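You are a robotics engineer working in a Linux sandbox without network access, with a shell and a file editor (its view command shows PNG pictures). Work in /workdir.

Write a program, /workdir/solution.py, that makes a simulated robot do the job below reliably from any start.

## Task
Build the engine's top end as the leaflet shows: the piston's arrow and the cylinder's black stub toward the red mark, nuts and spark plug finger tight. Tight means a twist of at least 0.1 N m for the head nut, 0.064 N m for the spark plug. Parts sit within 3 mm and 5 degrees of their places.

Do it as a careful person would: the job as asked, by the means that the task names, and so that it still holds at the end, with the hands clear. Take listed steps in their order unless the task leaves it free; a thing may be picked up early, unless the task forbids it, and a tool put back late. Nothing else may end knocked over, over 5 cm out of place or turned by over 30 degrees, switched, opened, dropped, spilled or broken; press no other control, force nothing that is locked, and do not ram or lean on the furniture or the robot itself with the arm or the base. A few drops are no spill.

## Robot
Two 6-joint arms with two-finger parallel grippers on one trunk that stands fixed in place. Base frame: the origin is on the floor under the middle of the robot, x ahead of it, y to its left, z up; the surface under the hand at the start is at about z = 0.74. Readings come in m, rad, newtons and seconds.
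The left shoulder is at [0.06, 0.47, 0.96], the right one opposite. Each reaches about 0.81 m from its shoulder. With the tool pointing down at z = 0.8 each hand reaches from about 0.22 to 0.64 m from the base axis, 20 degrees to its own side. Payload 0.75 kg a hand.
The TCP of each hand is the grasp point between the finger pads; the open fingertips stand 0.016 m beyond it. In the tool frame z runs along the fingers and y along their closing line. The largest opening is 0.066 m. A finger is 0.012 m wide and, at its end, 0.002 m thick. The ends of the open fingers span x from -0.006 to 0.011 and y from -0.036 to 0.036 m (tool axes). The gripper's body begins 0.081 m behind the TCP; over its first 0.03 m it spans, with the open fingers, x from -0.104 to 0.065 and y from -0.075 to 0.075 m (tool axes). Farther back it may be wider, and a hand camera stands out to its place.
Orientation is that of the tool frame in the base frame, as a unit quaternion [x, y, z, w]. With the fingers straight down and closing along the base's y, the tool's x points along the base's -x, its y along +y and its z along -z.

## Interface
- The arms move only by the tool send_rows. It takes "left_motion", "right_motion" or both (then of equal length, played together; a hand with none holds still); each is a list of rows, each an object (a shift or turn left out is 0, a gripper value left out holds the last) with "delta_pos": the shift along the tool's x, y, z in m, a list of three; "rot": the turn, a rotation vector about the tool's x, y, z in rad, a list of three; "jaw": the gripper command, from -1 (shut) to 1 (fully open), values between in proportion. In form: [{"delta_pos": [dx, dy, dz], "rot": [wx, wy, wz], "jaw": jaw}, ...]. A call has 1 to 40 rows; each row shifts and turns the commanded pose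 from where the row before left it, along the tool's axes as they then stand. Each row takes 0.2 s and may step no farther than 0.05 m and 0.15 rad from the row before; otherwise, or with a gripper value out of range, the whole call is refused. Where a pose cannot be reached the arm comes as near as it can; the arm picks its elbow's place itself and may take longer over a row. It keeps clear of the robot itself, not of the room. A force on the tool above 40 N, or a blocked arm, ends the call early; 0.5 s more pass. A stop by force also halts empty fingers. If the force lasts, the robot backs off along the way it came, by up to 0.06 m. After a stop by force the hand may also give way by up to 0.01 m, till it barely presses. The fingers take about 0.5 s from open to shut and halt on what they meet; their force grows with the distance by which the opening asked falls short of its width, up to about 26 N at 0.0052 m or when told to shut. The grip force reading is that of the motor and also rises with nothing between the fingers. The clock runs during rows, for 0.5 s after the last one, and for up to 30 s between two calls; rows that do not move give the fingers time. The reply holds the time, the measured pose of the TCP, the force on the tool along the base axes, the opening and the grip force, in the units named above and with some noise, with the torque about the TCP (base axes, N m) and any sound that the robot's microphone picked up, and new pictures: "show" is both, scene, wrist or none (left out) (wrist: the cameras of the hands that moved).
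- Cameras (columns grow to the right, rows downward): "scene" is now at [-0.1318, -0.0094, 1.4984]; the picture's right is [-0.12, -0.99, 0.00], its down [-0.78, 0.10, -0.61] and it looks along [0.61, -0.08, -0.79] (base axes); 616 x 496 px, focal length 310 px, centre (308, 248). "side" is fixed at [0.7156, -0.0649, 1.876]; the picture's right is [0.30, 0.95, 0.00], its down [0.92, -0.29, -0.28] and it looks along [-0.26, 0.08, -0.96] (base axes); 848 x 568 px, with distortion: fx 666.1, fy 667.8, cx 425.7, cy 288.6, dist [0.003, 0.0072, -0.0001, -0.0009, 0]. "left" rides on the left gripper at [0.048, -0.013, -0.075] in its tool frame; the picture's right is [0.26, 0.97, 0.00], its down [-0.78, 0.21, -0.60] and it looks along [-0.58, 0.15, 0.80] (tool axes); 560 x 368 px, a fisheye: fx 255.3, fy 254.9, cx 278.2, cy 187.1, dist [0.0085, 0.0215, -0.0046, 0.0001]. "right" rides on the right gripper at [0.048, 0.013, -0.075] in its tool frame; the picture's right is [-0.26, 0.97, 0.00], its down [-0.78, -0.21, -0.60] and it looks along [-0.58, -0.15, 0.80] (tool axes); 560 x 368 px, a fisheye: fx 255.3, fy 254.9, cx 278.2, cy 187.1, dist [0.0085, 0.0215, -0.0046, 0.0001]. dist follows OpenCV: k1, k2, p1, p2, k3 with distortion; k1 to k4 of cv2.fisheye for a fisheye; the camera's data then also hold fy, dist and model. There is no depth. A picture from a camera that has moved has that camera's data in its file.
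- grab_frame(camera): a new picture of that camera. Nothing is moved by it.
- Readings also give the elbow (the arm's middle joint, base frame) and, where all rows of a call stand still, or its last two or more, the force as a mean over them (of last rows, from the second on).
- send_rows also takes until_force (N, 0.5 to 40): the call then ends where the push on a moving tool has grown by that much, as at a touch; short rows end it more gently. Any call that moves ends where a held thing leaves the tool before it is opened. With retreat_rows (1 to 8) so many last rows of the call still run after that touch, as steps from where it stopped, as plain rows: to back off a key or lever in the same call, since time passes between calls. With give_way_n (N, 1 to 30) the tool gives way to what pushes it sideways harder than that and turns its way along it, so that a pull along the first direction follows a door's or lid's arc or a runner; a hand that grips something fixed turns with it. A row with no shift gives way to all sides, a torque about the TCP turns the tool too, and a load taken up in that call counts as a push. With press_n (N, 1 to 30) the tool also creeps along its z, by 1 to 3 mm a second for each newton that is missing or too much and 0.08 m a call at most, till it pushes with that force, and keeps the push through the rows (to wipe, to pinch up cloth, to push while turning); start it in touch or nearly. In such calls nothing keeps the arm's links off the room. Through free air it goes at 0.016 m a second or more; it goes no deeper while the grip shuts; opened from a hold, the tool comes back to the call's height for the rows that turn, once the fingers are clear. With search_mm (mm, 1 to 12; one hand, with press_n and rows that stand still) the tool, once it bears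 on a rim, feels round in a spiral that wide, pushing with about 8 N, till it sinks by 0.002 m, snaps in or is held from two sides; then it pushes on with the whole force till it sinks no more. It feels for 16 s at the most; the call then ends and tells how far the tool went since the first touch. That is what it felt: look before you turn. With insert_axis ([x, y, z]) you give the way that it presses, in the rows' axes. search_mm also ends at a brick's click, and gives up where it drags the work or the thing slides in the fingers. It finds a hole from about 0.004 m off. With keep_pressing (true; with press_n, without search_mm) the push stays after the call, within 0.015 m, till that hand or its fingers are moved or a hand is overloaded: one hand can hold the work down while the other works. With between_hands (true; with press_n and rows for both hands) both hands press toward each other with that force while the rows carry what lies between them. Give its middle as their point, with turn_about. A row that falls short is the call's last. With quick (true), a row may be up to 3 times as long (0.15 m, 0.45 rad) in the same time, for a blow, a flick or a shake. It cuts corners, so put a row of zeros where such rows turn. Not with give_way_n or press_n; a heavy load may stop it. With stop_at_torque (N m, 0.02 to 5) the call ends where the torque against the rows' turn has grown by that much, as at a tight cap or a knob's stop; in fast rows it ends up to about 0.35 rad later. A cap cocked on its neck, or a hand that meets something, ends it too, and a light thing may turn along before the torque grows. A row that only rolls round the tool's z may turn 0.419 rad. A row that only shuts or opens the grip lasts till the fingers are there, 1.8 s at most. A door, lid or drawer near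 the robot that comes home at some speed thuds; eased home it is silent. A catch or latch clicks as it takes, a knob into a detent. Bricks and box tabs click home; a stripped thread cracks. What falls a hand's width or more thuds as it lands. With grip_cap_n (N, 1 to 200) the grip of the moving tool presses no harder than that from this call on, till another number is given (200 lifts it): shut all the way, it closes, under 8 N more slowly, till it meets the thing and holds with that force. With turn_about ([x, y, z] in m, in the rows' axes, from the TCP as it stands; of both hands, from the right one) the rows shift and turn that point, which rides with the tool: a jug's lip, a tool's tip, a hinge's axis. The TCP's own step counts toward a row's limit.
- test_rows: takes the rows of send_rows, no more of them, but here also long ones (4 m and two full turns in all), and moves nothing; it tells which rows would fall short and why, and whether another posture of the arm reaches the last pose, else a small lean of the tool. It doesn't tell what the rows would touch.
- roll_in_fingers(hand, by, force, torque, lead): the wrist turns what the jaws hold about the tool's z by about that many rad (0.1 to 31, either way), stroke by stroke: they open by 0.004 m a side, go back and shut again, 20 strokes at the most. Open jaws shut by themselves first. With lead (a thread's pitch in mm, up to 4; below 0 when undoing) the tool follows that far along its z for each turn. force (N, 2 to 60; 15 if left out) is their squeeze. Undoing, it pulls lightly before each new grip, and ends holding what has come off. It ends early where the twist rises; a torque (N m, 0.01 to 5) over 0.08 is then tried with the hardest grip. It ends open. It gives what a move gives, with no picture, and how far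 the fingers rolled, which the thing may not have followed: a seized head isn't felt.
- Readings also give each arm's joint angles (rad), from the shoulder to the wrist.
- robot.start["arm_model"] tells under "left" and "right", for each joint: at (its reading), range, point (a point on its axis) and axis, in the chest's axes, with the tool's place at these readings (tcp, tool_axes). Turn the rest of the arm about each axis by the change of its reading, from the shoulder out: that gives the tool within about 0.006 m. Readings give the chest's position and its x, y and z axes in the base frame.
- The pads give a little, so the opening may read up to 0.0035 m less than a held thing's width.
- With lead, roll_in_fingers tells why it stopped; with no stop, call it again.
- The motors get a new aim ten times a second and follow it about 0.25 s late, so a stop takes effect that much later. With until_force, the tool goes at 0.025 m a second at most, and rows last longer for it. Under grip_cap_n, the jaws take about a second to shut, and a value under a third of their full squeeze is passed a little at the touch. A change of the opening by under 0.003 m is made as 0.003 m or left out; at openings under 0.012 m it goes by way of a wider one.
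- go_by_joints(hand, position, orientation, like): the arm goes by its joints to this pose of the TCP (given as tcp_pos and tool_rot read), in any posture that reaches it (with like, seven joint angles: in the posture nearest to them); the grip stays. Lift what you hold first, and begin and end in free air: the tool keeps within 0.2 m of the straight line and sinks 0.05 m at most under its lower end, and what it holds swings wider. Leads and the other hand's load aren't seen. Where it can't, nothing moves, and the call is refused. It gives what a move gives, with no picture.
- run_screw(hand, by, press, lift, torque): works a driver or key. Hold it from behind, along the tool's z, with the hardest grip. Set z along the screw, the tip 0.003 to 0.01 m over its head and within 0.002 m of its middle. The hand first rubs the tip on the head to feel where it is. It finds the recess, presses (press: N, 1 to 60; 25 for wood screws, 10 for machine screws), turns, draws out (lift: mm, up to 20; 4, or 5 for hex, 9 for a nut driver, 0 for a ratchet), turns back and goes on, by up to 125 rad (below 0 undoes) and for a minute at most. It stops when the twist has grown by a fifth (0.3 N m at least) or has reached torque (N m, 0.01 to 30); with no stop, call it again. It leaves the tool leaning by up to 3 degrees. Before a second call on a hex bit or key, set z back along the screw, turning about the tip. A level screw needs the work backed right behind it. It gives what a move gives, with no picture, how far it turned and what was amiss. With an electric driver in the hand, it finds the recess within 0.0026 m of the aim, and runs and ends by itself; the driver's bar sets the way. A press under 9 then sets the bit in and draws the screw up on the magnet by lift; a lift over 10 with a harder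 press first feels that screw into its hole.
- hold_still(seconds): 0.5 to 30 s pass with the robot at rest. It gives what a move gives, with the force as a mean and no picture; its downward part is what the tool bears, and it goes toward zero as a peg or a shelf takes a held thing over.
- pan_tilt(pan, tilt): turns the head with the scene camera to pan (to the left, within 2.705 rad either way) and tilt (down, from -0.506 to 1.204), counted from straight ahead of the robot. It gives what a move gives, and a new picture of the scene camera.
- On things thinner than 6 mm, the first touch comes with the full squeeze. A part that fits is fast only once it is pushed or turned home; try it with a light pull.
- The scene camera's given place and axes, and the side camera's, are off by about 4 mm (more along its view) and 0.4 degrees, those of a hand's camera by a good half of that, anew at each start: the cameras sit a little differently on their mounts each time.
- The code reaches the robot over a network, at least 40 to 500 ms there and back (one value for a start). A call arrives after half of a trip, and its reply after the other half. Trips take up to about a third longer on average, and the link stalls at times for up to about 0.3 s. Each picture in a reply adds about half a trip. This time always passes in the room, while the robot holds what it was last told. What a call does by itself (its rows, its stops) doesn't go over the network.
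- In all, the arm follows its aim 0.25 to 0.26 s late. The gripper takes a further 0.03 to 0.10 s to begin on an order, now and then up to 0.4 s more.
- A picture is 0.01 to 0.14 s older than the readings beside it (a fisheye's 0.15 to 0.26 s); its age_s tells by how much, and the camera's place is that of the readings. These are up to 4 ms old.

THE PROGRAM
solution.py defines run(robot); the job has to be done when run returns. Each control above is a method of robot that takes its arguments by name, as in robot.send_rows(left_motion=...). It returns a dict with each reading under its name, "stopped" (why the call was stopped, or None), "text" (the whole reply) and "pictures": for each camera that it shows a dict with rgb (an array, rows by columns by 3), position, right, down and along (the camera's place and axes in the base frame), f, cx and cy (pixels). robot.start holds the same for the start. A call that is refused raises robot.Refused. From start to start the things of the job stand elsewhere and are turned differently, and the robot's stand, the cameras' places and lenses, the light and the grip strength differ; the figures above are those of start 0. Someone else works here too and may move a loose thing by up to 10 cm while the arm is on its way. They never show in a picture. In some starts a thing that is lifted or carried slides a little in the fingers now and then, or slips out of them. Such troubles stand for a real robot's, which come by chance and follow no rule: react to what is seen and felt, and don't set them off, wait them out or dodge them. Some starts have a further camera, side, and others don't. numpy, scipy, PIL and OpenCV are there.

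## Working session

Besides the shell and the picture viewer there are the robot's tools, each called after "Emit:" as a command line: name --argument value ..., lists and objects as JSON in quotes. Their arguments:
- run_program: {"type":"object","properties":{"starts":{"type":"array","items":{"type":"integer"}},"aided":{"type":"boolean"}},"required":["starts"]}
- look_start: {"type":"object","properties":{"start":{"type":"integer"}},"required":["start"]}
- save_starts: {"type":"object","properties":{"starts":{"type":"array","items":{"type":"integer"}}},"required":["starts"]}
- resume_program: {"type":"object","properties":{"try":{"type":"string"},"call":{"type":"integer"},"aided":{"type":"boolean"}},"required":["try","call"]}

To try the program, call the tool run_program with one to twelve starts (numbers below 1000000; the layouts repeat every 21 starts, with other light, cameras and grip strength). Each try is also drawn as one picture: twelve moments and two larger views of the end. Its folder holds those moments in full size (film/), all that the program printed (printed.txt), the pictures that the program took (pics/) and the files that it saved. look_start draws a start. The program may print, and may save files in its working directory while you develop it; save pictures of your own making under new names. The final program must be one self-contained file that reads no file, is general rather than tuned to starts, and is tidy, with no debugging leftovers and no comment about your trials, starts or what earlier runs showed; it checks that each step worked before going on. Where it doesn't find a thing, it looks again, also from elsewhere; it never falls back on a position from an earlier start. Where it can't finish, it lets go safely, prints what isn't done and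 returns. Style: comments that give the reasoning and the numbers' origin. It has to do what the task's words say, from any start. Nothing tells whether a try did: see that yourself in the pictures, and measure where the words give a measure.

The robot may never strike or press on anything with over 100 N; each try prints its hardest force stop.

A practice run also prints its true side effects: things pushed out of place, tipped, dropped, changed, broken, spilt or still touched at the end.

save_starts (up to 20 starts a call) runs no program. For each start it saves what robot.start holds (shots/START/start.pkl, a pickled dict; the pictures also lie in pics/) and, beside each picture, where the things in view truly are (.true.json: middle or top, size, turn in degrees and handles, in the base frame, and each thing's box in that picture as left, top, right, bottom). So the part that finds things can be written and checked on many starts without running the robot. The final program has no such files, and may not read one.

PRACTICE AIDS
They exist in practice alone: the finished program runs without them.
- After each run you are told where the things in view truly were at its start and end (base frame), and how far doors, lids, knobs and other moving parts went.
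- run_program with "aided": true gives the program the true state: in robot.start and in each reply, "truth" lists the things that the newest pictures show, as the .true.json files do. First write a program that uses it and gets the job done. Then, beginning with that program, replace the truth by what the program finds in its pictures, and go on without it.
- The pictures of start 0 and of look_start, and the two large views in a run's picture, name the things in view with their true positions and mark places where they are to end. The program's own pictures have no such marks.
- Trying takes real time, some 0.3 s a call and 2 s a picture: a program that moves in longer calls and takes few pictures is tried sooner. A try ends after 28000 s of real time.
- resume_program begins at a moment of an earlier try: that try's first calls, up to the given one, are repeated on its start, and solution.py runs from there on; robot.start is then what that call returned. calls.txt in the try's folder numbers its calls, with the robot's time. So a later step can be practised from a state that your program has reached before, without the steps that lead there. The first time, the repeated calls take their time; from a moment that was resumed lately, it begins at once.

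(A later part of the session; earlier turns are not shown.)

```bash
cd /workdir; cat src/j_spot.py src/k_find.py
```

```text
# ----------------------------------------------------------------------------------------------
# Telling parts in a picture: colour says where to try, and a part's edges and outline must fit.
# ----------------------------------------------------------------------------------------------

SIGHT = 0.42                    # m; farther from a hand's camera a nut is under 10 pixels wide
# How well a small part must fit to count as seen: more than anything else on the table fits it.
PROOF = {NUT: 0.62, PISTON: 0.65, PLUG: 0.68, PIN: 0.75}


def ramp(value, low, high):
    return np.clip((value - low) / (high - low), 0, 1)


def blobs(mask, least):
    """The pixels of each connected patch that has at least so many."""
    count, labels, stats, _ = cv2.connectedComponentsWithStats(mask.astype(np.uint8))
    return [np.argwhere(labels == k)[:, ::-1] for k in range(1, count) if stats[k, 4] >= least]


def hues(view):
    """Redness and blueness against green, which don't change with the light's strength, and the
    pixels that may be wood."""
    logs = np.log(view.soft + 12)
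    red, blue = logs[..., 0] - logs[..., 1], logs[..., 2] - logs[..., 1]
    return red, blue, (red > 0.1) & (blue < -0.18) & (view.clear > 0)


def middle_height(shape):
    """About how high a loose part's middle lies, on the table, a board or its rest."""
    return TABLE + max(0.018, 0.005 + (shape.high - shape.low).min() / 2)


class Tints:
    """How much of each part's colour each pixel of the table has, from 0 to 1.

    Colours count from that of the wood, which takes out the camera's cast.  On the engine's dark
    plate, metal is what is bright.  Pixels that show known things, or no table, are `taken`.
    """

    def __init__(self, view, bounds, engine):
        self.view, self.bounds = view, bounds
        ground = view.on_level(np.dstack(np.meshgrid(range(view.width), range(view.height))), TABLE)[..., :2]
        self.taken = view.covered(view.covers, 4, TABLE + 0.012) | (view.clear == 0)
        self.taken |= ((ground < bounds[0] - 0.01) | (ground > bounds[1] + 0.1)).any(2)
        plate = view.covered([(ENGINE, inv(view.T) @ engine)], 3) & ~self.taken
        red, blue, wood = hues(view)
        if wood.any():
            red, blue = red - np.median(red[wood]), blue - np.median(blue[wood])
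        grey, bright = ramp(blue, 0.1, 0.22), view.soft.mean(2)
        if plate.any():
            grey[plate] *= ramp(bright[plate] / np.percentile(bright[plate], 35), 1.3, 1.7)
        self.maps = {'grey': grey, 'green': ramp(-red, 0.33, 0.48),
                     'brass': ramp(-blue - red, 0.15, 0.35) * (blue < -0.1),
                     'copper': ramp(red - np.maximum(blue, 0), 0.08, 0.18) * (red < 0.6)}

    def of(self, kind):
        return (self.maps[kind.colour] * ~self.taken).astype(np.float32)

    def peaks(self, kind):
        """Places where a patch of a part's colour lies that is about as large as the part."""
        x, y = np.meshgrid(*(np.arange(a, b, 0.003) for a, b in self.bounds.T))
        places, radius = np.dstack([x, y, np.full_like(x, middle_height(kind.shape))]), kind.shape.radius / 0.003
        tint = sample(self.of(kind), self.view.project(places))
        _, labels, stats, _ = cv2.connectedComponentsWithStats(grown(tint > 0.4, 1).astype(np.uint8))
        size = np.bincount(labels.ravel(), tint.ravel()) / radius ** 2
        blurred = cv2.GaussianBlur(tint * ((size > 0.25) & (size < 3.5))[labels], (0, 0), radius / 2)
        top = (blurred == cv2.dilate(blurred, np.ones((9, 9)))) & (blurred > 0.1)
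        return places[top][np.argsort(-blurred[top])][:6]

    def take(self, shape, T):
        self.taken |= grown(self.view.outline(shape, T), 3)

    def in_sight(self, shape, T):
        """Whether all of a shape is in the picture, and little of it is hidden."""
        return (norm(T[:3, 3]) < SIGHT and self.view.shows(self.view.pixel(carry(T, shape.corners))).all()
                and self.taken[self.view.outline(shape, T)].mean() < 0.3)

    def filling(self, kind, T):
        """The share of a part's outline that has its colour, less the colour that spills out."""
        inside, tint = self.view.outline(kind.shape, T), self.of(kind)
        spill = tint[grown(inside, int(np.sqrt(inside.sum()) / 2)) & ~grown(inside, 2)].sum()
        return float((tint[inside].sum() - spill) / ((inside & ~self.taken).sum() + 1))

    def recognise(self, kind, place):
        """The best fit of a part near a place.  It is tried all ways that it may lie, and then
        tilted, for it may rest on an edge."""
        view, shape, centred = self.view, kind.shape, pose(kind.shape.middle)
        view.covers, pixels = [], view.f[0] / norm(place - view.T[:3, 3])       # to a metre
        spread = int(shape.radius * pixels > 40) + 1
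        found = view.scan(shape, inv(view.T) @ pose(place) @ kind.rests,
                          int((0.006 + shape.radius / 4) * pixels), spread)
        for degrees, spread in ((9, spread), (4, 1)):
            tilted = [T @ centred @ pose(R=turn(v)) @ inv(centred)
                      for _, T in found[:8] for v in RANDOM.normal(0, degrees * DEG, (5, 3))]
            found = view.scan(shape, [T for _, T in found[:8]] + tilted, 4, spread)
        fits = [view.fit(shape, T, doubt_at(doubt(4, 8), inv(centred)), width=1.7) for _, T in found[:6]]
        fit = max(fits, key=lambda f: f.score + 0.3 * self.filling(kind, f.T), default=Fit(None, None, 0.0, 0))
        # Glare takes the colour from a metal and blur takes its edges, so either makes up for the other.
        fit.good = (fit.count and fit.score + 0.4 * self.filling(kind, fit.T) > PROOF.get(kind, 0.85)
                    and self.in_sight(shape, fit.T))
        return fit


def stub_evidence(view, T):
    """Up to 0.5 for each end that speaks for a cylinder at T having its stub at +x, as much below
    0 for each that speaks against it.

    Fins in the shade are as dark as the stub, so it is only looked for where it would stand out
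    from the body.  There it is a third as bright as what lies beyond it, and bare table 0.85 times.
    """
    eye, evidence = inv(T)[:3, 3], 0.0
    disc = np.vstack([ring(d, 2 * d, (0, 20.5)) for d in (4, 8, 12, 16)])
    for end in (1, -1):
        patches = []
        for xs in (np.arange(42, 49, 0.5), np.arange(54, 62, 0.5)):
            points = np.vstack([np.insert(disc, 0, end * x, axis=1) for x in xs]) * MM
            free = ~CYLINDER.walls.hides(eye, 2 * points - eye, 1 * MM) & view.sees(carry(T, points), 2 * MM)
            u, v = np.unique(np.rint(view.pixel(carry(T, points[free]))).astype(int), axis=0).T
            patches.append(view.soft[v, u].mean(1) + 1)
        pixels = min(map(len, patches))
        if pixels:
            darker = np.log(np.percentile(patches[1], 80) / np.median(patches[0]))
            evidence += end * np.clip(darker - 0.6, -0.5, 0.5) * min(pixels / 25, 1)
    return evidence

# ----------------------------------------------------------------------------------------------
# Finding things: the fixtures with the head's camera, the parts with those of the hands.
# ----------------------------------------------------------------------------------------------

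HEAD_DOUBT = doubt(np.array([4, 4, 8]), 0.45)       # of the head's camera, as the interface tells
HEAD_POSES = [(0.0, 0.95), (-0.25, 1.0), (0.2, 0.85)]       # pan and tilt for further looks
WALL = Shape().prism(box(2000, 100, at=(0, -50)), 0, 1500, edges='').done()
SURE = 2                # the highest trust


def flat_doubt(mm, deg):
    """Of a thing that stands flat on the table."""
    return doubt(np.array([mm, mm, 0.3]), np.array([0.1, 0.1, deg]))


def all_round(marks, offset):
    """Poses on the table that have their point `offset` (mm) under one of the marks."""
    return [T for x, y, _ in marks for T in pose((x, y, TABLE), spun(6)) @ pose(-np.r_[offset, 0] * MM)]


def nearest(poses, T):
    """The one of these poses that is turned least from T."""
    return poses[np.einsum('nij,ij->n', poses[:, :3, :3], T[:3, :3]).argmax()]


def apart(part, T, turns):
    """By how far, and by what angle, a part is from a pose, or from the nearest of its turns."""
    T = nearest(T @ turns, part.T)
    return norm(carry(T, part.shape.middle) - part.middle), norm(change_between(T, part.T)[3:])


class Finder(Rig):
    def __init__(self, robot):
        super().__init__(robot)
        self.head_camera = Frame(self.belief, np.eye(4), HEAD_DOUBT)
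        self.bounds = None      # the least and the most x and y at which parts may lie

    def park(self, arm):
        if norm(arm.true_q - self.home(arm)) > 0.1:
            self.travel(arm, self.home(arm))

    def open_hand(self, arm):
        """Wide open, the fingers hide least from the hand's camera."""
        if arm.opening < FULL_OPENING - 0.006:
            if self.gaps(arm, arm.true_q[None], FULL_OPENING)[0] < 0.008:
                self.park(arm)
            self.jaw(arm, FULL_OPENING)

    # -- The fixtures ----------------------------------------------------------------------------

    def survey(self):
        """Finds what stands on the table from the head; what is missing is looked for anew."""
        for arm in self.arms:
            self.park(arm)
        for turned in [None] + HEAD_POSES:
            reply = (self.robot.grab_frame(camera='scene') if turned is None
                     else self.robot.pan_tilt(pan=turned[0], tilt=turned[1]))
            self.read_overview(View(reply['pictures']['scene']))
            if all(thing.trust for thing in self.fixtures):
                return
        if not self.engine.trust:
            raise Trouble("the engine isn't to be seen")

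    def read_overview(self, view):
        view.camera = self.head_camera
        view.camera.set(view.told, HEAD_DOUBT)
        if self.engine.trust:
            self.track(view, self.engine, 0.35)
        else:
            red, green, blue = np.moveaxis(view.soft, 2, 0)
            marks = [view.on_level(pixels.mean(0), TABLE + PLATE * MM)
                     for pixels in blobs((red > 1.9 * green) & (green < 1.45 * blue) & (red > 60), 6)]
            marks = [mark for mark in marks if 0.25 < mark[0] < 0.75 and abs(mark[1]) < 0.5]
            if not self.find_fixture(view, self.engine, all_round(marks, (71.5, 0)), 2):
                return
            self.find_table(view)
        if not self.leaflet.trust:
            guesses = [pose((x, y, TABLE), rz(a * DEG)) for x in self.engine.T[0, 3] + np.arange(0.12, 0.4, 0.03)
                       for y in np.arange(-0.3, 0.5, 0.05) for a in range(-30, 31, 5)]
            self.find_fixture(view, self.leaflet, guesses, 8, 1)
        for board, gasket in zip(self.boards, (BASE_GASKET, HEAD_GASKET)):
            if not board.trust:
                self.arrange(view)
                marks = Tints(view, self.bounds, self.engine.T).peaks(gasket)
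                self.find_fixture(view, board, all_round(marks, GASKET_REST), 3)

    def find_fixture(self, view, thing, guesses, reach, spread=0):
        """Takes the best of these poses on the table, if its edges fit."""
        self.arrange(view, [thing])
        found = view.scan(thing.shape, [inv(view.T) @ T for T in guesses], reach, spread)
        fits = [view.fit(thing.shape, T, flat_doubt(10, 5), width=1.7) for _, T in found[:8]]
        best = max(fits, key=lambda fit: fit.score * min(fit.count, 150), default=None)
        if best is not None and best.score > 0.4:
            T = view.T @ best.T
            thing.set(pose((*T[:2, 3], TABLE), rz(heading(T[:3, 0]))), flat_doubt(12, 3))
            thing.trust = SURE * self.track(view, thing, 0.35).good
        note('fixture', len(guesses), best and best.score, best and best.count, thing.T[:3, 3], heading(thing.T[:3, 0]) / DEG, thing.trust)  #D
        return thing.trust

    def find_table(self, view):
        """The table's near edge and, with the wall beside it, its right edge.  The floor under it
        takes on its hue, but is only half as red.  Its rim is wooden too, and seems to lie up to
        20 mm farther out.  It is 1.2 m wide, and no hand reaches beyond x = 0.78."""
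        view.T = view.camera.T
        red, _, wood = hues(view)
        top = cv2.blur(red, (3, 3)) > 0.75 * np.percentile(red[wood], 75)
        places = view.on_level(max(blobs(top, 1), key=len), TABLE)
        near, right = np.percentile(places[np.abs(places[:, 1]) < 0.4, 0], 0.3), np.percentile(places[:, 1], 0.1)
        self.bounds = np.array([(near + 0.02, right + 0.02), (0.78, min(right + 1.16, 0.5))])
        self.room.append((WALL, pose((0.5, right, 0))))

    def calibrate(self, arm):
        """Looks at the engine from several sides, which shows the errors of the arm's joints."""
        target = carry(self.engine.T, np.array([(*stud, z) for stud in STUDS for z in (20, 100, 170)]) * MM)
        rays, good = [], 0
        for distance, slope in ((0.3, 50), (0.24, 35), (0.24, 65), (0.22, 45), (0.3, 55), (0.26, 40)):
            view = good < 4 and self.look_from(arm, target, distance, slope, rays)
            if view:
                rays.append(view.camera.T[:3, 2])
                good += self.track(view, self.engine).good
        self.park(arm)
        if good < 2:
            raise Trouble("the %s hand's camera doesn't make out the engine" % arm.side)

    # -- The parts -------------------------------------------------------------------------------

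    def adopt(self, view, part, fit):
        part.set(view.T @ fit.T, doubt_at(LYING_DOUBT, pose(-part.shape.middle)))
        self.accept(view, part, fit)
        part.trust = 1

    def glance(self, view, chief=None):
        """Checks the loose parts that are in plain sight, and looks for those that are missing.
        The part `chief` is told afresh where it is thought to lie; that fit is returned."""
        for thing in [self.engine] + self.boards:
            if thing.trust:
                thing.loosen(flat_doubt(1, 0.3) * (thing is not self.engine))
                self.track(view, thing)
        arm = view.camera.parent
        view.blank(view.covered([(arm.shape, inv(arm.camera.local))], 2))
        self.arrange(view, self.loose + self.boards)
        tints, told = Tints(view, self.bounds, self.engine.T), None
        if self.boards[1].trust:
            tints.take(PLUG_RING, inv(view.T) @ self.boards[1].T)       # it looks much like a nut
        for part in self.loose:
            if part is not chief:
                if tints.in_sight(part.shape, inv(view.T) @ part.T):
                    part.trust = min(part.trust + (1 if self.track(view, part).good else -1), SURE)
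                if part.trust:
                    tints.take(part.shape, inv(view.T) @ part.T)
        if chief is not None:
            told = tints.recognise(chief.kind, chief.middle)
            if told.good:
                tints.take(chief.shape, told.T)
        for kind in dict.fromkeys(PARTS):
            missing = [part for part in self.parts if part.kind is kind and not part.trust]
            for place in tints.peaks(kind) if missing else ():
                # The plug's body passes for the pin, which belongs on the other board.
                doubtful = kind is PIN and not self.part(PLUG).trust and norm(place - self.boards[0].middle) > 0.2
                if missing and not doubtful and norm(place - view.T[:3, 3]) < SIGHT:
                    fit = tints.recognise(kind, place)
                    if fit.good:
                        self.adopt(view, missing[0], fit)
                        note('  spotted', view.pic.get('name'), kind.name, '%.2f' % fit.score, truth_off(self, missing[0]))  #D
                        tints.take(missing.pop(0).shape, fit.T)
        return told

    def cover(self, arm, q, cells, blocking=()):
        """How well, from 0 to 1, the hand's camera sees each cell of the table from each posture."""
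        cameras = tool_pose(arm.side, q) @ arm.camera.local
        local = carry(inv(cameras), cells)
        distance = np.linalg.norm(local, axis=2)
        quality = ramp(SIGHT - distance, 0, 0.12) * arm.lens.shows(arm.lens.pixel(local))
        # At slopes under 40 degrees things hide each other.
        quality *= cameras[:, None, 2, 3] - TABLE > np.sin(40 * DEG) * distance
        for shape, T in blocking:
            for row, camera in zip(quality, cameras):
                row[shape.hides(carry(inv(T), camera[:3, 3]), carry(inv(T), cells), 0.004)] = 0
        return quality

    def outlooks(self, arm):
        """Postures with the hand 0.2 m over the table, clear of anything that may lie there."""
        places = [np.array([x, y, TABLE + 0.2]) for x in np.arange(0.22, 0.66, 0.07)
                  for y in np.arange(-0.54, 0.5, 0.08)]
        q = joints_for(arm.side, np.array([
            pose(p, rz(heading(p - SHOULDER[arm.side]) + a * DEG) @ ry(-pitch * DEG) @ DOWN)
            for p in places for a in (-50, 0, 50) for pitch in (-10, 15, 35)]))
        q = q[arm.strain(q) < 2.5]
        return q[clearance(arm.side, q, FULL_OPENING, self.obstacles(arm, other_arm=False)) > 0.025]

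    def search(self, wanted, pictures):
        """Looks over the table until these parts are found, first round where they last were.
        Each picture is taken from where most of what is still unseen is in sight."""
        x, y = np.meshgrid(*(np.arange(a, b, 0.02) for a, b in self.bounds.T))
        cells = np.c_[x.ravel(), y.ravel(), np.full(x.size, TABLE + 0.015)]
        # Parts are laid out round the engine, and moved or dropped by 0.1 m at most.
        unseen = np.exp(-(np.linalg.norm(cells - self.engine.T[:3, 3], axis=1) / 0.5) ** 2)
        for part in wanted:
            unseen += 10 * (np.linalg.norm((cells - part.middle)[:, :2], axis=1) < 0.13)
        postures = {arm: self.outlooks(arm) for arm in self.arms if arm.held is None}
        qualities = {arm: self.cover(arm, q, cells) for arm, q in postures.items()}
        last = None
        for _ in range(pictures):
            if all(part.trust for part in wanted):
                return
            tall, options = [(t.shape, t.T) for t in self.things if t.shape.high[2] > 0.03], []
            for arm, quality in qualities.items():
                few = np.argsort(-quality @ unseen)[:30]
                quality[few] = np.minimum(quality[few], self.cover(arm, postures[arm][few], cells, tall))
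                options += [(quality[k] @ unseen * (1 if arm is last else 0.6), arm, k) for k in few]
            _, last, k = max(options, key=lambda option: option[0])
            self.park(self.other(last))
            self.open_hand(last)
            self.travel(last, postures[last][k])
            self.glance(*self.shoot(last))
            unseen *= 1 - 0.8 * qualities[last][k]
            qualities[last][k] *= 0.3

    def look_from(self, arm, points, distance, slope, unlike):
        """A picture of these points, or None if the hand can't get a look at them."""
        cost, q = self.vantage(arm, points, distance, slope * DEG, unlike)
        if np.isfinite(cost):
            self.travel(arm, q)
            return self.shoot(arm)[0]

    def inspect(self, part):
        """Looks closely from different sides, until two looks agree on how a part lies."""
        kind, distance = part.kind, 0.115 + part.shape.radius * 1.2
        arm = min((a for a in self.arms if a.held is None), key=lambda a: 4 * norm(part.middle - SHOULDER[a.side])
                  + self.vantage(a, carry(part.T, kind.skin), distance, 55 * DEG)[0])
        self.park(self.other(arm))
        self.open_hand(arm)
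        rays, good, turns = [], 0, HEAD.turns if kind is CYLINDER else kind.turns
        for slope in (55, 45, 65, 40, 55, 70):
            view = len(rays) < good + 3 and self.look_from(arm, carry(part.T, kind.skin), distance, slope, rays[-2:])
            if not view:
                break
            rays.append(unit(part.middle - view.camera.T[:3, 3]))
            fit = self.glance(view, part)
            note('  inspect', view.pic.get('name'), kind.name, '%.2f' % fit.score, fit.good, fit.good and np.array(apart(part, view.T @ fit.T, turns)) / [MM, DEG])  #D
            if fit.good:
                shift, angle = apart(part, view.T @ fit.T, turns)
                if good and shift < 0.008 and angle < 35 * DEG and self.track(view, part).good:
                    part.trust = SURE
                    return self.refine(arm, part, view)
                self.adopt(view, part, fit)
                good += 1
        part.trust = 0

    def stub_side(self, view, cylinder):
        self.arrange(view, [cylinder])
        return stub_evidence(view, inv(view.T) @ cylinder.T)

    def refine(self, arm, part, view):
        """Makes sure of what a part's edges hardly show."""
        up = part.T[2, :3]
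        if part.kind is NUT and up[2] > np.cos(12 * DEG):
            # It stands on its flange, and so is more level than any picture can tell.
            self.belief.tell(part, np.eye(6)[3:5], [-up[1], up[0]], [0.002] * 2)
        if part.kind is CYLINDER:
            T, evidence = part.T, self.stub_side(view, part)
            end = np.sign((SHOULDER[arm.side] - part.middle) @ T[:3, 0])
            for end, slope in ((end, 65), (-end, 65), (end, 45), (-end, 45), (end, 80)):
                points = carry(T, np.array([(end * x, 0, 21) for x in (45, 58)]) * MM)
                # Seen from across its length, the stub stands out from the body.
                view = abs(evidence) < 0.8 and self.look_from(arm, points, 0.16, slope, [3 * T[:3, 0], -3 * T[:3, 0]])
                if view:
                    self.track(view, part)
                    evidence += self.stub_side(view, part)
                    note('stub', view.pic.get('name'), end, evidence, truth_off(self, part))  #D
            if evidence < 0:
                part.set(part.T @ HALF_TURN, doubt(0.7, 0.5))

    def locate(self, part):
        """Finds out just how a loose part lies now, wherever it has got to."""
        for _ in range(4):
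            self.search([part], 18)
            if not part.trust:
                # It may have been taken for another part, so all are looked for anew.
                for other in self.loose:
                    other.trust = 0
                self.search([part] + [p for p in self.parts if not p.trust], 18)
            if not part.trust:
                break
            self.inspect(part)
            if part.trust:
                return
        raise Trouble("the %s isn't to be found" % part.kind.name)
```

```bash
cd /workdir; cat src/h_rig.py src/f_belief.py; cat dev/main.py; cat dev/harness.py
```

```text
# ----------------------------------------------------------------------------------------------
# The robot as a whole: moves that keep clear of all that is known, and looks that keep it known.
# ----------------------------------------------------------------------------------------------

STAND = Shape().prism(box(600, 1400, at=(-115, 0)), 0, 838, edges='')      # the robot's own table
for _y in (-470, 470):
    STAND.prism(ring(190, 12, (60, _y)), 838, 990, edges='')
STAND.done()
FAR = 0.03                  # clearances beyond this aren't told apart
FIT_FLOOR = doubt(0.15, 0.15)       # what the shapes' own errors leave of any fit
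LYING_DOUBT = doubt(8, 8)           # of a loose part, before it has been measured
RANDOM = np.random.default_rng(0)


def jaw_value(opening):
    return float(np.clip(2 * opening / FULL_OPENING - 1, -1, 1))


def cheapest(costs, count):
    return np.argsort(costs)[:min(np.isfinite(costs).sum(), count)]


def clearance(side, q, opening, obstacles, load=None, limit=FAR):
    """For each of many postures: the least gap between the arm, with the points `load` of what it
    holds (in the tool's frame), and the table or the obstacles."""
    _, fore, tool = links(side, q)
    load = np.zeros((0, 3)) if load is None else load
    hand = HAND_BALLS[:, :3] + np.multiply.outer(opening / 2, np.outer(HAND_BALLS[:, 4], Y))
    points = np.concatenate([carry(tool, hand), carry(tool, load),
                             carry(fore, np.outer([0.05, 0.12, 0.19, 0.25], Z))], 1)
    radii = np.r_[HAND_BALLS[:, 3], np.zeros(len(load)), [0.04] * 4]
    gaps = np.minimum(points[..., 2] - TABLE - radii, limit)
    low, high = points.min(1) - limit - 0.04, points.max(1) + limit + 0.04
    for shape, T in obstacles:
        corners = carry(T, shape.corners)
        k = np.flatnonzero(((high > corners.min(0)) & (low < corners.max(0))).all(1))
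        local, grown = carry(inv(T), points[k]), (radii + limit)[:, None]
        i, j = np.nonzero(((local > shape.low - grown) & (local < shape.high + grown)).all(2))
        for few in (radii[j] < 0.008, radii[j] >= 0.008):
            a, b = i[few], j[few]
            if len(a):
                gap = shape.distance(local[a, b], limit + radii[b].max()) - radii[b]
                gaps[k[a], b] = np.minimum(gaps[k[a], b], gap)
    return gaps.min(1)


class Rig:
    def __init__(self, robot):
        self.robot, self.belief = robot, Belief()
        self.left, self.right = self.arms = [Arm(self.belief, s, robot.start) for s in SHOULDER]
        self.engine, *self.boards, self.leaflet = self.fixtures = [
            Thing(self.belief, shape) for shape in (ENGINE, PIN_BOARD, PLUG_BOARD, LEAFLET)]
        self.parts = [Thing(self.belief, kind.shape, kind) for kind in PARTS]
        self.room = [(STAND, np.eye(4))]

    @property
    def things(self):
        return [thing for thing in self.fixtures + self.parts if thing.trust]

    @property
    def loose(self):
        return [part for part in self.parts if part.trust and part.parent is None]

    def part(self, kind):
        return next(part for part in self.parts if part.kind is kind)

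    def other(self, arm):
        return self.left if arm is self.right else self.right

    # -- Talking to the robot --------------------------------------------------------------------

    def send(self, rows, **options):
        """Plays rows, given for each arm, and tells whether they ran to their end.  A stop takes
        the command back to where the arm is."""
        longest = max(map(len, rows.values()))
        for first in range(0, longest, 40):
            motions = {arm.side + '_motion': (r + [{}] * (longest - len(r)))[first:first + 40]
                       for arm, r in rows.items()}
            self.reply = self.robot.send_rows(**motions, **options)
            for arm in self.arms:
                arm.read(self.reply)
            if self.reply['stopped']:
                break
        # No push that is asked for bends a joint by 0.15 rad; that arm has given up on the way.
        halted = [arm for arm in rows if self.reply['stopped'] or np.abs(arm.aim - arm.q).max() > 0.15]
        for arm in halted:
            arm.halt()
        for arm in self.arms:
            if arm.held is not None and arm.opening < arm.width - 0.005:
                part, arm.held = arm.held, None
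                part.set(part.T, LYING_DOUBT)
                part.trust = 0
                raise Trouble('the %s has slipped out' % part.kind.name)
        return not halted

    def jaw(self, arm, opening, squeeze=200):
        self.send({arm: [{'jaw': jaw_value(opening)}]}, grip_cap_n=squeeze)

    def line(self, arm, goal):
        """Joint angles along the straight line to a pose, from where the tool is meant to be."""
        start = tool_pose(arm.side, arm.meant)
        change = change_between(start, goal)
        count = int(max(norm(change[:3]), norm(change[3:]) * 0.15) / 0.0075) + 1
        path = [joints_for(arm.side, between(start, goal, k / count)) for k in range(count + 1)]
        if np.abs(np.diff(path, axis=0)).max() > 0.6 or path[-1][2] < KINK + 0.1:
            raise Trouble('the line is out of reach')
        return path[1:]

    def slide(self, arm, goal, force=np.zeros(3), pace=GENTLE):
        for _ in range(2):      # the joints' friction alone may pass for the force that stops a move
            if self.send({arm: arm.rows_along(self.line(arm, goal), pace, force) + [{}]}):
                return

    def relax(self, arm):
        """Sets the command where the arm is, so that it won't spring when the fingers open."""
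        arm.meant, arm.way = arm.true_q, np.zeros(6)
        self.send({arm: arm.rows_to(arm.q + arm.lead(arm.q), 2 * GENTLE)})

    def settle(self, arm, goal, toward, within=0.6 * MM, point=TIP, tries=6):
        """Brings a point of the tool to its goal in free air, ready to go on `toward` a direction.

        Each try is a run-up of 6 mm along that direction, so the joints' play is always taken up
        alike; what is left of the miss then tells how far the command is from where it was thought.
        """
        *path, back = self.line(arm, shifted(goal, -0.006 * toward))
        q = joints_for(arm.side, goal)
        beyond = back - np.where(q > back, 1, -1) * (0.003 + 0.3 * arm.play(q))
        rows = arm.rows_along(path, 2 * GENTLE) if path else []
        for gain in [1.0] + [0.7] * (tries - 1):
            rows += arm.rows_along([beyond, back], 2 * GENTLE) + arm.rows_along([q], GENTLE)
            ended = self.send({arm: rows + [{}] * 2})
            rows, miss = [], carry(goal, point) - carry(arm.T, point)
            if not ended:
                continue
            if norm(miss - 0.6 * toward * (miss @ toward)) < within:
                return True
            # A turn of under half a degree does no harm and isn't worth upsetting the wrist for.
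            twist = turn_of(goal[:3, :3] @ arm.T[:3, :3].T)
            twist -= unit(twist) * min(norm(twist), 0.008)
            step = np.linalg.solve(joint_slopes(arm.side, q, carry(arm.T, point)), np.r_[miss, twist])
            arm.aim = arm.aim - np.clip(gain * step, -0.03, 0.03)
        return False

    # -- Finding a way ---------------------------------------------------------------------------

    def obstacles(self, arm, but=(), other_arm=True):
        found = [(t.shape, t.T) for t in self.things if t not in but and t is not arm.held]
        return found + self.room + (self.other(arm).body() if other_arm else [])

    def gaps(self, arm, q, opening=None):
        load = None if arm.held is None else carry(arm.held.local, arm.held.kind.skin)
        return clearance(arm.side, q, arm.opening if opening is None else opening,
                         self.obstacles(arm), load)

    def waypoints(self, arm, ends, extra):
        """Postures drawn back and raised from both ends of a way, and random ones about those."""
        lifts = [(back, up) for back in (0, 0.05, 0.11) for up in (0, 0.05, 0.12)][1:]
        nodes = [joints_for(arm.side, shifted(tool_pose(arm.side, q), up * Z) @ pose(-back * Z))
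                 for q in ends for back, up in lifts]
        nodes += [q + lift * np.array([0, -1, bend, 0, 1 - bend, 0])
                  for q in ends for lift in (0.12, 0.3, 0.55) for bend in (0.0, 1.0)]
        nodes = np.array(nodes + [self.home(arm)])
        a, b = nodes[RANDOM.integers(len(nodes), size=(2, extra))]
        nodes = np.vstack([nodes, a + (b - a) * RANDOM.random((extra, 6)) ** 2
                           + RANDOM.normal(0, 0.12, (extra, 6))])
        nodes = nodes[arm.strain(nodes) < min(arm.strain(ends).max(), 3) + 2.5]
        return nodes[self.gaps(arm, nodes) > 0.01]

    def route(self, arm, goal):
        """The shortest clear way by the joints.  It keeps 25 mm clear, or less if it must; near its
        ends the gap need only grow as the way goes on."""
        ends = np.array([arm.true_q, goal])
        end_gaps, end_places = self.gaps(arm, ends), tool_pose(arm.side, ends)[:, :3, 3]
        for margin, extra in ((0.025, 40), (0.016, 120), (0.01, 250)):
            nodes = np.vstack([ends, self.waypoints(arm, ends, extra)])
            lengths = np.linalg.norm((nodes[:, None] - nodes) * [0.5, 0.5, 0.4, 0.15, 0.2, 0.1], axis=2)
            costs, checked = lengths + 0.03, set()
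            if arm.weight > 1:
                shoulder, elbow = (np.subtract.outer(nodes[:, k], nodes[:, k]) for k in (1, 2))
                costs += (shoulder * elbow < -1e-9) & (np.minimum.outer(nodes[:, 2], nodes[:, 2]) < STRETCHED)
            while len(checked) < 3 * extra:
                before = dijkstra(costs, indices=1, return_predecessors=True)[1]
                if before[0] < 0:
                    break
                way = [0]
                while way[-1] != 1:
                    way.append(before[way[-1]])
                new = [edge for edge in zip(way, way[1:]) if edge not in checked]
                if not new:
                    return nodes[way[1:]]
                for a, b in new:
                    checked.add((a, b))
                    q = np.linspace(nodes[a], nodes[b], int(lengths[a, b] / 0.012) + 2)
                    gone = np.linalg.norm(tool_pose(arm.side, q)[:, None, :3, 3] - end_places, axis=2)
                    needed = np.minimum((end_gaps - 0.001 + 8 * margin * gone).min(1), margin)
                    if (self.gaps(arm, q) < needed).any():
                        costs[a, b] = costs[b, a] = np.inf
                        break
            note('route fails at', margin, arm.side, ends, end_gaps)  #D
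        raise Trouble('no clear way for the %s arm' % arm.side)

    def travel(self, arm, goal):
        """Goes to joint angles; a still row at each corner keeps the arm from cutting it."""
        for pace in (1.0 if arm.held is None else 0.7, 0.4, 0.3):
            rows = [row for q in self.route(arm, goal) for row in arm.rows_along([q], pace) + [{}]]
            if self.send({arm: rows}):
                return arm.anchor()
        raise Trouble("the %s arm is stopped on its way" % arm.side)

    def home(self, arm):
        """Above its own side of the table, where the arm hides little from the head's camera."""
        y = SHOULDER[arm.side][1]
        return joints_for(arm.side, pose((0.36, 0.9 * y, 1.02), ry(-0.3) @ DOWN))

    # -- Looking ---------------------------------------------------------------------------------

    def shoot(self, *arms):
        """Pictures from these hands; a still row lets the arms come to rest first."""
        self.send({arm: [{}] for arm in arms}, show='wrist')
        views = [View(self.reply['pictures'][arm.side]) for arm in arms]
        for arm, view in zip(arms, views):
            view.camera = arm.camera
            if arm.held is None and arm.opening > 0.03:
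                self.track(view, arm, 0.55)
        return views

    def arrange(self, view, but=()):
        """Tells a picture where its camera is now believed to be, and what may hide things in it."""
        view.T, view.covers = view.camera.T, []
        bodies = [(t.shape, t.T) for t in self.things if t not in but]
        bodies += [body for arm in self.arms for body in arm.body()[(arm in but):]]
        for shape, T in bodies:
            if shape is not LINK or view.camera.parent is None:
                view.covers.append((shape, inv(view.T) @ T))

    def measure(self, view, frame):
        """Fits a frame's shape to a picture, about where it is believed to be; changes nothing."""
        self.arrange(view, [frame])
        shape = frame.shape
        M, J = self.belief.relative(view.camera, frame)
        cov = J @ self.belief.P @ J.T + FIT_FLOOR
        i = view.edges(shape, M)[0]
        if len(i) < 12:
            return Fit(M, cov, 0.0, len(i))
        view.keep_covers_near(carry(M, shape.middle), shape.radius + 0.02)
        changes = RANDOM.multivariate_normal(np.zeros(6), cov, 40)
        guesses = [nudged(M, change) for change in changes]
        points = shape.point[i[::len(i) // 12]]
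        moves = np.array([view.pixel(carry(T, points)) for T in guesses]) - view.pixel(carry(M, points))
        slide, warp = moves.mean(1).std(0).max(), (moves - moves.mean(1, keepdims=True)).std()
        starts = [M]
        if slide > 1.3 or warp > 1.3:
            guesses = [M] + guesses[:int(2 * warp ** 2)]
            starts += [T for _, T in view.scan(shape, guesses, min(int(3 * slide + 2), 70))[:3]]
        fits = [view.fit(shape, T, cov, M, 2.3) for T in starts]
        for fit in fits:
            change = change_between(M, fit.T)
            fit.surprise = float(np.sqrt(change @ np.linalg.solve(cov, change)))
        return max(fits, key=lambda fit: fit.score - 0.004 * fit.surprise ** 2)

    def accept(self, view, frame, fit):
        M, J = self.belief.relative(view.camera, frame)
        self.belief.update(J, J @ self.belief.P @ J.T + FIT_FLOOR, change_between(M, fit.T), fit.cov)

    def track(self, view, frame, least=0.4):
        """Measures a frame and takes that in, if the shape fits and is where it could be."""
        fit = self.measure(view, frame)
        fit.good = fit.count >= 12 and fit.score > least and fit.surprise < 5.5
        if fit.good:
            self.accept(view, frame, fit)
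        return fit

    def vantage(self, arm, points, distance, slope, unlike=(), avoid=()):
        """The cost and the joint angles of the best look at these points with the hand's camera:
        from about this slope, not along the rays `unlike`, and clear of the bodies `avoid` too."""
        middle, mount = points.mean(0), arm.camera.local
        radial = heading(middle - SHOULDER[arm.side])
        R = np.array([rz(radial + a * DEG) @ ry(-p * DEG) @ DOWN
                      for a in range(-135, 136, 15) for p in range(-30, 61, 10)])
        reach = np.repeat([1.0, 1.25, 1.6], len(R))
        R = np.tile(R, (3, 1, 1))
        rays = R @ unit(TIP - 0.004 * X - mount[:3, 3])         # between the fingertips
        eyes = middle - rays * distance * reach[:, None]
        q = joints_for(arm.side, pose(eyes - R @ mount[:3, 3], R))
        cost = arm.strain(q) + 3 * (reach - 1) + 2 * (np.arcsin(-rays[:, 2]) - slope) ** 2
        cost += 0.15 * np.linalg.norm(q - arm.true_q, axis=1)
        for direction in unlike:
            cost += 16 * np.maximum(rays @ direction - 0.5, 0) ** 2
        order = cheapest(cost, 500)
        order = order[self.gaps(arm, q[order]) > 0.018]
        order = order[clearance(arm.side, q[order], arm.opening, avoid) > 0.025][:50]
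        if not len(order):
            return np.inf, None
        blocking = [(shape, inv(T)) for shape, T in self.obstacles(arm) + list(avoid)[:1]]
        for k in order:
            hidden = np.any([shape.hides(carry(back, eyes[k]), carry(back, points), -0.5 * MM)
                             for shape, back in blocking], axis=0)
            cost[k] += 6 * hidden.mean()
        best = order[np.argmin(cost[order])]
        return cost[best], q[best]

# ----------------------------------------------------------------------------------------------
# What is believed: one Kalman filter over the errors of the arms, the cameras' mounts and the
# poses of all things.  Each fit of a shape to a picture is a measurement of it, so that every
# look at the engine also tells more of where the hand truly is.
# ----------------------------------------------------------------------------------------------

class Belief:
    def __init__(self):
        self.P, self.members = np.zeros((0, 0)), []

    def enrol(self, member, cov):
        member.slot = slice(len(self.P), len(self.P) + len(cov))
        self.P = np.pad(self.P, (0, len(cov)))
        self.members.append(member)
        self.forget(member, cov)

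    def forget(self, member, cov):
        self.P[member.slot], self.P[:, member.slot] = 0, 0
        self.P[member.slot, member.slot] = cov

    @contextmanager
    def supposing(self):
        """What is taken in meanwhile is forgotten again."""
        P, states = self.P.copy(), [dict(vars(member)) for member in self.members]
        yield
        self.P = P
        for member, state in zip(self.members, states):
            vars(member).update(state)

    def relative(self, viewer, frame):
        """The pose of a frame as seen from another, and how it depends on the filter's state."""
        M = inv(viewer.T) @ frame.T
        return M, frame.slopes(len(self.P)) - adjoint(inv(M)) @ viewer.slopes(len(self.P))

    def doubt_between(self, viewer, frame):
        J = self.relative(viewer, frame)[1]
        return J @ self.P @ J.T

    def update(self, J, before, change, after):
        """A measurement moved the quantity J x by `change`, and took its doubt from before to after."""
        gain = np.linalg.solve(before, J @ self.P).T
        self.P -= gain @ (before - after) @ gain.T
        self.P = (self.P + self.P.T) / 2
        step = gain @ change
        for member in self.members:
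            member.absorb(step[member.slot])

    def tell(self, frame, rows, misses, sigmas):
        """Measures some components of a frame's change of pose directly."""
        J = np.asarray(rows) @ frame.slopes(len(self.P))
        own = J @ self.P @ J.T
        self.update(J, own + np.diag(np.square(sigmas)), np.asarray(misses), np.zeros_like(own))


class Frame:
    """A doubtful pose that stands in the room or rides on a parent frame."""

    def __init__(self, belief, local, cov, parent=None):
        self.belief, self.local, self.parent = belief, local, parent
        belief.enrol(self, cov)

    @property
    def T(self):
        return self.local if self.parent is None else self.parent.T @ self.local

    def slopes(self, size):
        J = np.zeros((6, size))
        if self.parent is not None:
            J = adjoint(inv(self.local)) @ self.parent.slopes(size)
        J[:, self.slot] += np.eye(6)
        return J

    def absorb(self, change):
        self.local = nudged(self.local, change)

    def set(self, local, cov, parent=None):
        self.local, self.parent = local, parent
        self.belief.forget(self, cov)

    def loosen(self, cov):
        self.belief.P[self.slot, self.slot] += cov


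class Thing(Frame):
    """`trust` rises with each sighting and falls with each miss; at 0 its place isn't known."""

    def __init__(self, belief, shape, kind=None):
        super().__init__(belief, np.eye(4), doubt(1, 1))
        self.shape, self.kind, self.trust = shape, kind, 0

    @property
    def middle(self):
        return carry(self.T, self.shape.middle)
RESUME=None
def main(robot):
    job=restore(robot,*RESUME) if RESUME else Job(robot)
    if not RESUME: job.next=0
    steps=job.steps()
    while job.next<min(len(steps),int(TODO[0])):
        name,step=steps[job.next]; note('=====',name)
        if not job.attempt(step,4): note('GAVE UP',name); print('GAVE UP',name); break
        job.next+=1; snapshot(job,'s%d'%job.next)
    for arm in job.arms: job.attempt(lambda: job.clear_off(arm),3)

# ---------------- dev harness ----------------
import pickle, time, traceback, base64, zlib
np.set_printoptions(linewidth=200,suppress=True,precision=3)
DEV=dict(lines=[],fits=[],calls=0,t=0,truth={},sends=[],cpu=0)
def note(*a):
    DEV['lines'].append('%4d %4.0f '%(DEV['calls'],DEV['t'])+' '.join(('%.4g'%x if isinstance(x,float) else str(x)) for x in a))
def mmdeg(c): return '['+' '.join('%.1f'%x for x in np.r_[c[:3]*1e3,c[3:]/DEG])+']'
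def grip_name(G):
    z=G[:3,2]; y=G[:3,1]; x=np.cross(y,Z)
    return 'at%s az%.0f p%.0f'%(np.round(carry(G,TIP)*1e3),heading(x)/DEG,np.arctan2(z@x,-z[2])/DEG)
NAMES={'base gasket':'green base gasket','head gasket':'copper head gasket','piston':'piston','pin':'wrist pin','cylinder':'finned cylinder','head':'cylinder head','nut':'head nut','plug':'spark plug'}
def truth_off(job,thing):
    c=[t for t in DEV['truth'].get('last',[]) if t['name']==NAMES[thing.kind.name]]
    if not c: return ''
    m=thing.middle if thing.kind is not CYLINDER else carry(thing.T,[0,0,0.027])
    t=min(c,key=lambda t:norm(t['centre']-m))
    return 'TRUE %s yaw %s/%.0f tilt %s/%.0f est-true %s'%(np.round(carry(inv(job.engine.T),t['centre'])*1e3),t['yaw'],heading(thing.T[:3,0])/DEG,t['tilt'],np.arccos(np.clip(thing.T[2,2],-1,1))/DEG,np.round((m-t['centre'])*1e3,1))
class Spy:
    def __init__(s,r): s._r=r; s.start=r.start; s.Refused=r.Refused
    def __getattr__(s,n):
        f=getattr(s._r,n)
        def g(**k):
            r=f(**k); DEV['calls']+=1; DEV['t']=r.get('t',DEV['t'])
            if r.get('truth'): DEV['truth']['last']=r['truth']
            for c,p in r.get('pictures',{}).items(): p['name']='%03d_%s'%(DEV['calls'],c)
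            if r.get('stopped'): note('STOPPED',r['stopped'][:70],r['left_contact_force'],r['right_contact_force'])
            for l in r['text'].split('\n'):
                if l and not l.startswith(('t:','left_','right_','chest','head pan','left joints','right joints','truth','taken','stops so far','stops so far','stopped in row')) and not r.get('pictures'): note('TEXT',l[:200])
            DEV['reply']={a:b for a,b in r.items() if a not in('pictures','text')}
            return r
        return g
_vi=View.__init__
def _init(s,p): _vi(s,p); s.pic=p
View.__init__=_init
def _label(f): return f.kind.name if getattr(f,'kind',None) else 'hand '+f.side if isinstance(f,Arm) else 'engine' if f.shape is ENGINE else 'leaflet' if f.shape is LEAFLET else 'board'
def _shape_key(sh):
    for k,v in globals().items():
        if v is sh: return k
        if isinstance(v,Kind) and v.shape is sh: return k+'.shape'
    return None
PICS={}
_track=Rig.track
def track(s,view,frame,*a,**k):
    if DEV.get('quiet'): return _track(s,view,frame,*a,**k)
    prior=inv(view.camera.T)@frame.T
    f=_track(s,view,frame,*a,**k); own=frame is view.camera.parent
    name=view.pic.get('name','000')
    if name not in PICS: PICS[name]={**view.pic,'rgb':cv2.imencode('.png',view.rgb)[1]}
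    hands={id(a.shape):'hand_shape(%.1f)'%(a.opening/MM) for a in s.arms}
    key=lambda sh: hands.get(id(sh)) or _shape_key(sh)
    DEV['fits'].append(dict(pic=name,what=_label(frame),shape=key(frame.shape),T=f.T,prior=prior,cov=f.cov,score=f.score,count=f.count,good=f.good,surprise=f.surprise,cam=view.camera.T,covers=[(key(sh),T) for sh,T in view.covers],truth=DEV['truth'].get('last'),held=isinstance(getattr(frame,'parent',None),Arm)))
    if not own or not f.good: note('  fit',name,_label(frame),'%.2f n%d s%.1f'%(f.score,f.count,f.surprise),'' if f.good else 'BAD',mmdeg(change_between(prior,f.T)))
    return f
Rig.track=track
_send=Rig.send
def send(s,rows,**k):
    q0={a.side:a.q for a in rows}
    try: return _send(s,rows,**k)
    finally:
        for a in rows: DEV['sends'].append(dict(call=DEV['calls'],side=a.side,q0=q0[a.side],q=a.q,aim=a.aim,lead=a.lead(a.q)+a.way*a.play(a.q),meant=a.meant-a.bias,rows=len(rows[a]),T=a.T,reply=DEV.get('reply')))
Rig.send=send
_settle=Rig.settle
def settle(s,arm,goal,toward,within=0.6*MM,point=TIP,tries=6):
    n=DEV['calls']; r=_settle(s,arm,goal,toward,within,point,tries)
    if within<=1*MM: note('  settle',arm.side,DEV['calls']-n,'calls',r,mmdeg(np.r_[carry(arm.T,point)-carry(goal,point),turn_of(arm.T[:3,:3]@goal[:3,:3].T)]))
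    return r
Rig.settle=settle
import io
def _named():
    g=globals(); d={}
    for k,v in g.items():
        if isinstance(v,(Shape,Kind,type)): d[k]=v
        if isinstance(v,Kind): d[k+'.shape']=v.shape
    return d
def snapshot(job,name):
    ids={id(v):k for k,v in _named().items()}; ids[id(job.robot)]='ROBOT'; ids.update({id(a.lens):'LENS'+a.side for a in job.arms})
    f=io.BytesIO(); p=pickle.Pickler(f); p.persistent_id=lambda o: ids.get(id(o)); p.dump(job)
    open('snap_%s_%d.b64'%(name,DEV['calls']),'w').write(base64.b64encode(zlib.compress(f.getvalue())).decode()); note('SNAP',name)
def restore(robot,text,calls):
    d={**_named(),'ROBOT':robot,'LENSleft':None,'LENSright':None}; u=pickle.Unpickler(io.BytesIO(zlib.decompress(base64.b64decode(text)))); u.persistent_load=d.get
    DEV['calls']=calls; DEV['truth']['last']=robot.start.get('truth',[]); job=u.load()
    pics=robot.send_rows(left_motion=[{}],right_motion=[{}],show='wrist')['pictures']
    for a in job.arms: a.lens=View(pics[a.side]); a.lens.blank(a.lens.covered([(hand_shape(66),inv(a.camera.local))],12))
    return job
def dump():
    open('notes.txt','w').write('\n'.join(DEV['lines'])+'\n')
    pickle.dump(dict(fits=DEV['fits'],sends=DEV['sends'],pics=PICS,extra=DEV.get('extra')),open('dev.pkl','wb'))
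def run(robot):
    t0=time.process_time()
    try: main(Spy(robot))
    except Exception:
        import sys; e=sys.exc_info(); tb="EXC %r at "%e[1]+" < ".join("%s:%d"%(f.name,f.lineno) for f in traceback.extract_tb(e[2])[::-1][:6]); note(tb); print(tb)
    finally:
        note('END cpu',time.process_time()-t0); print(DEV['lines'][-1]); dump()
```

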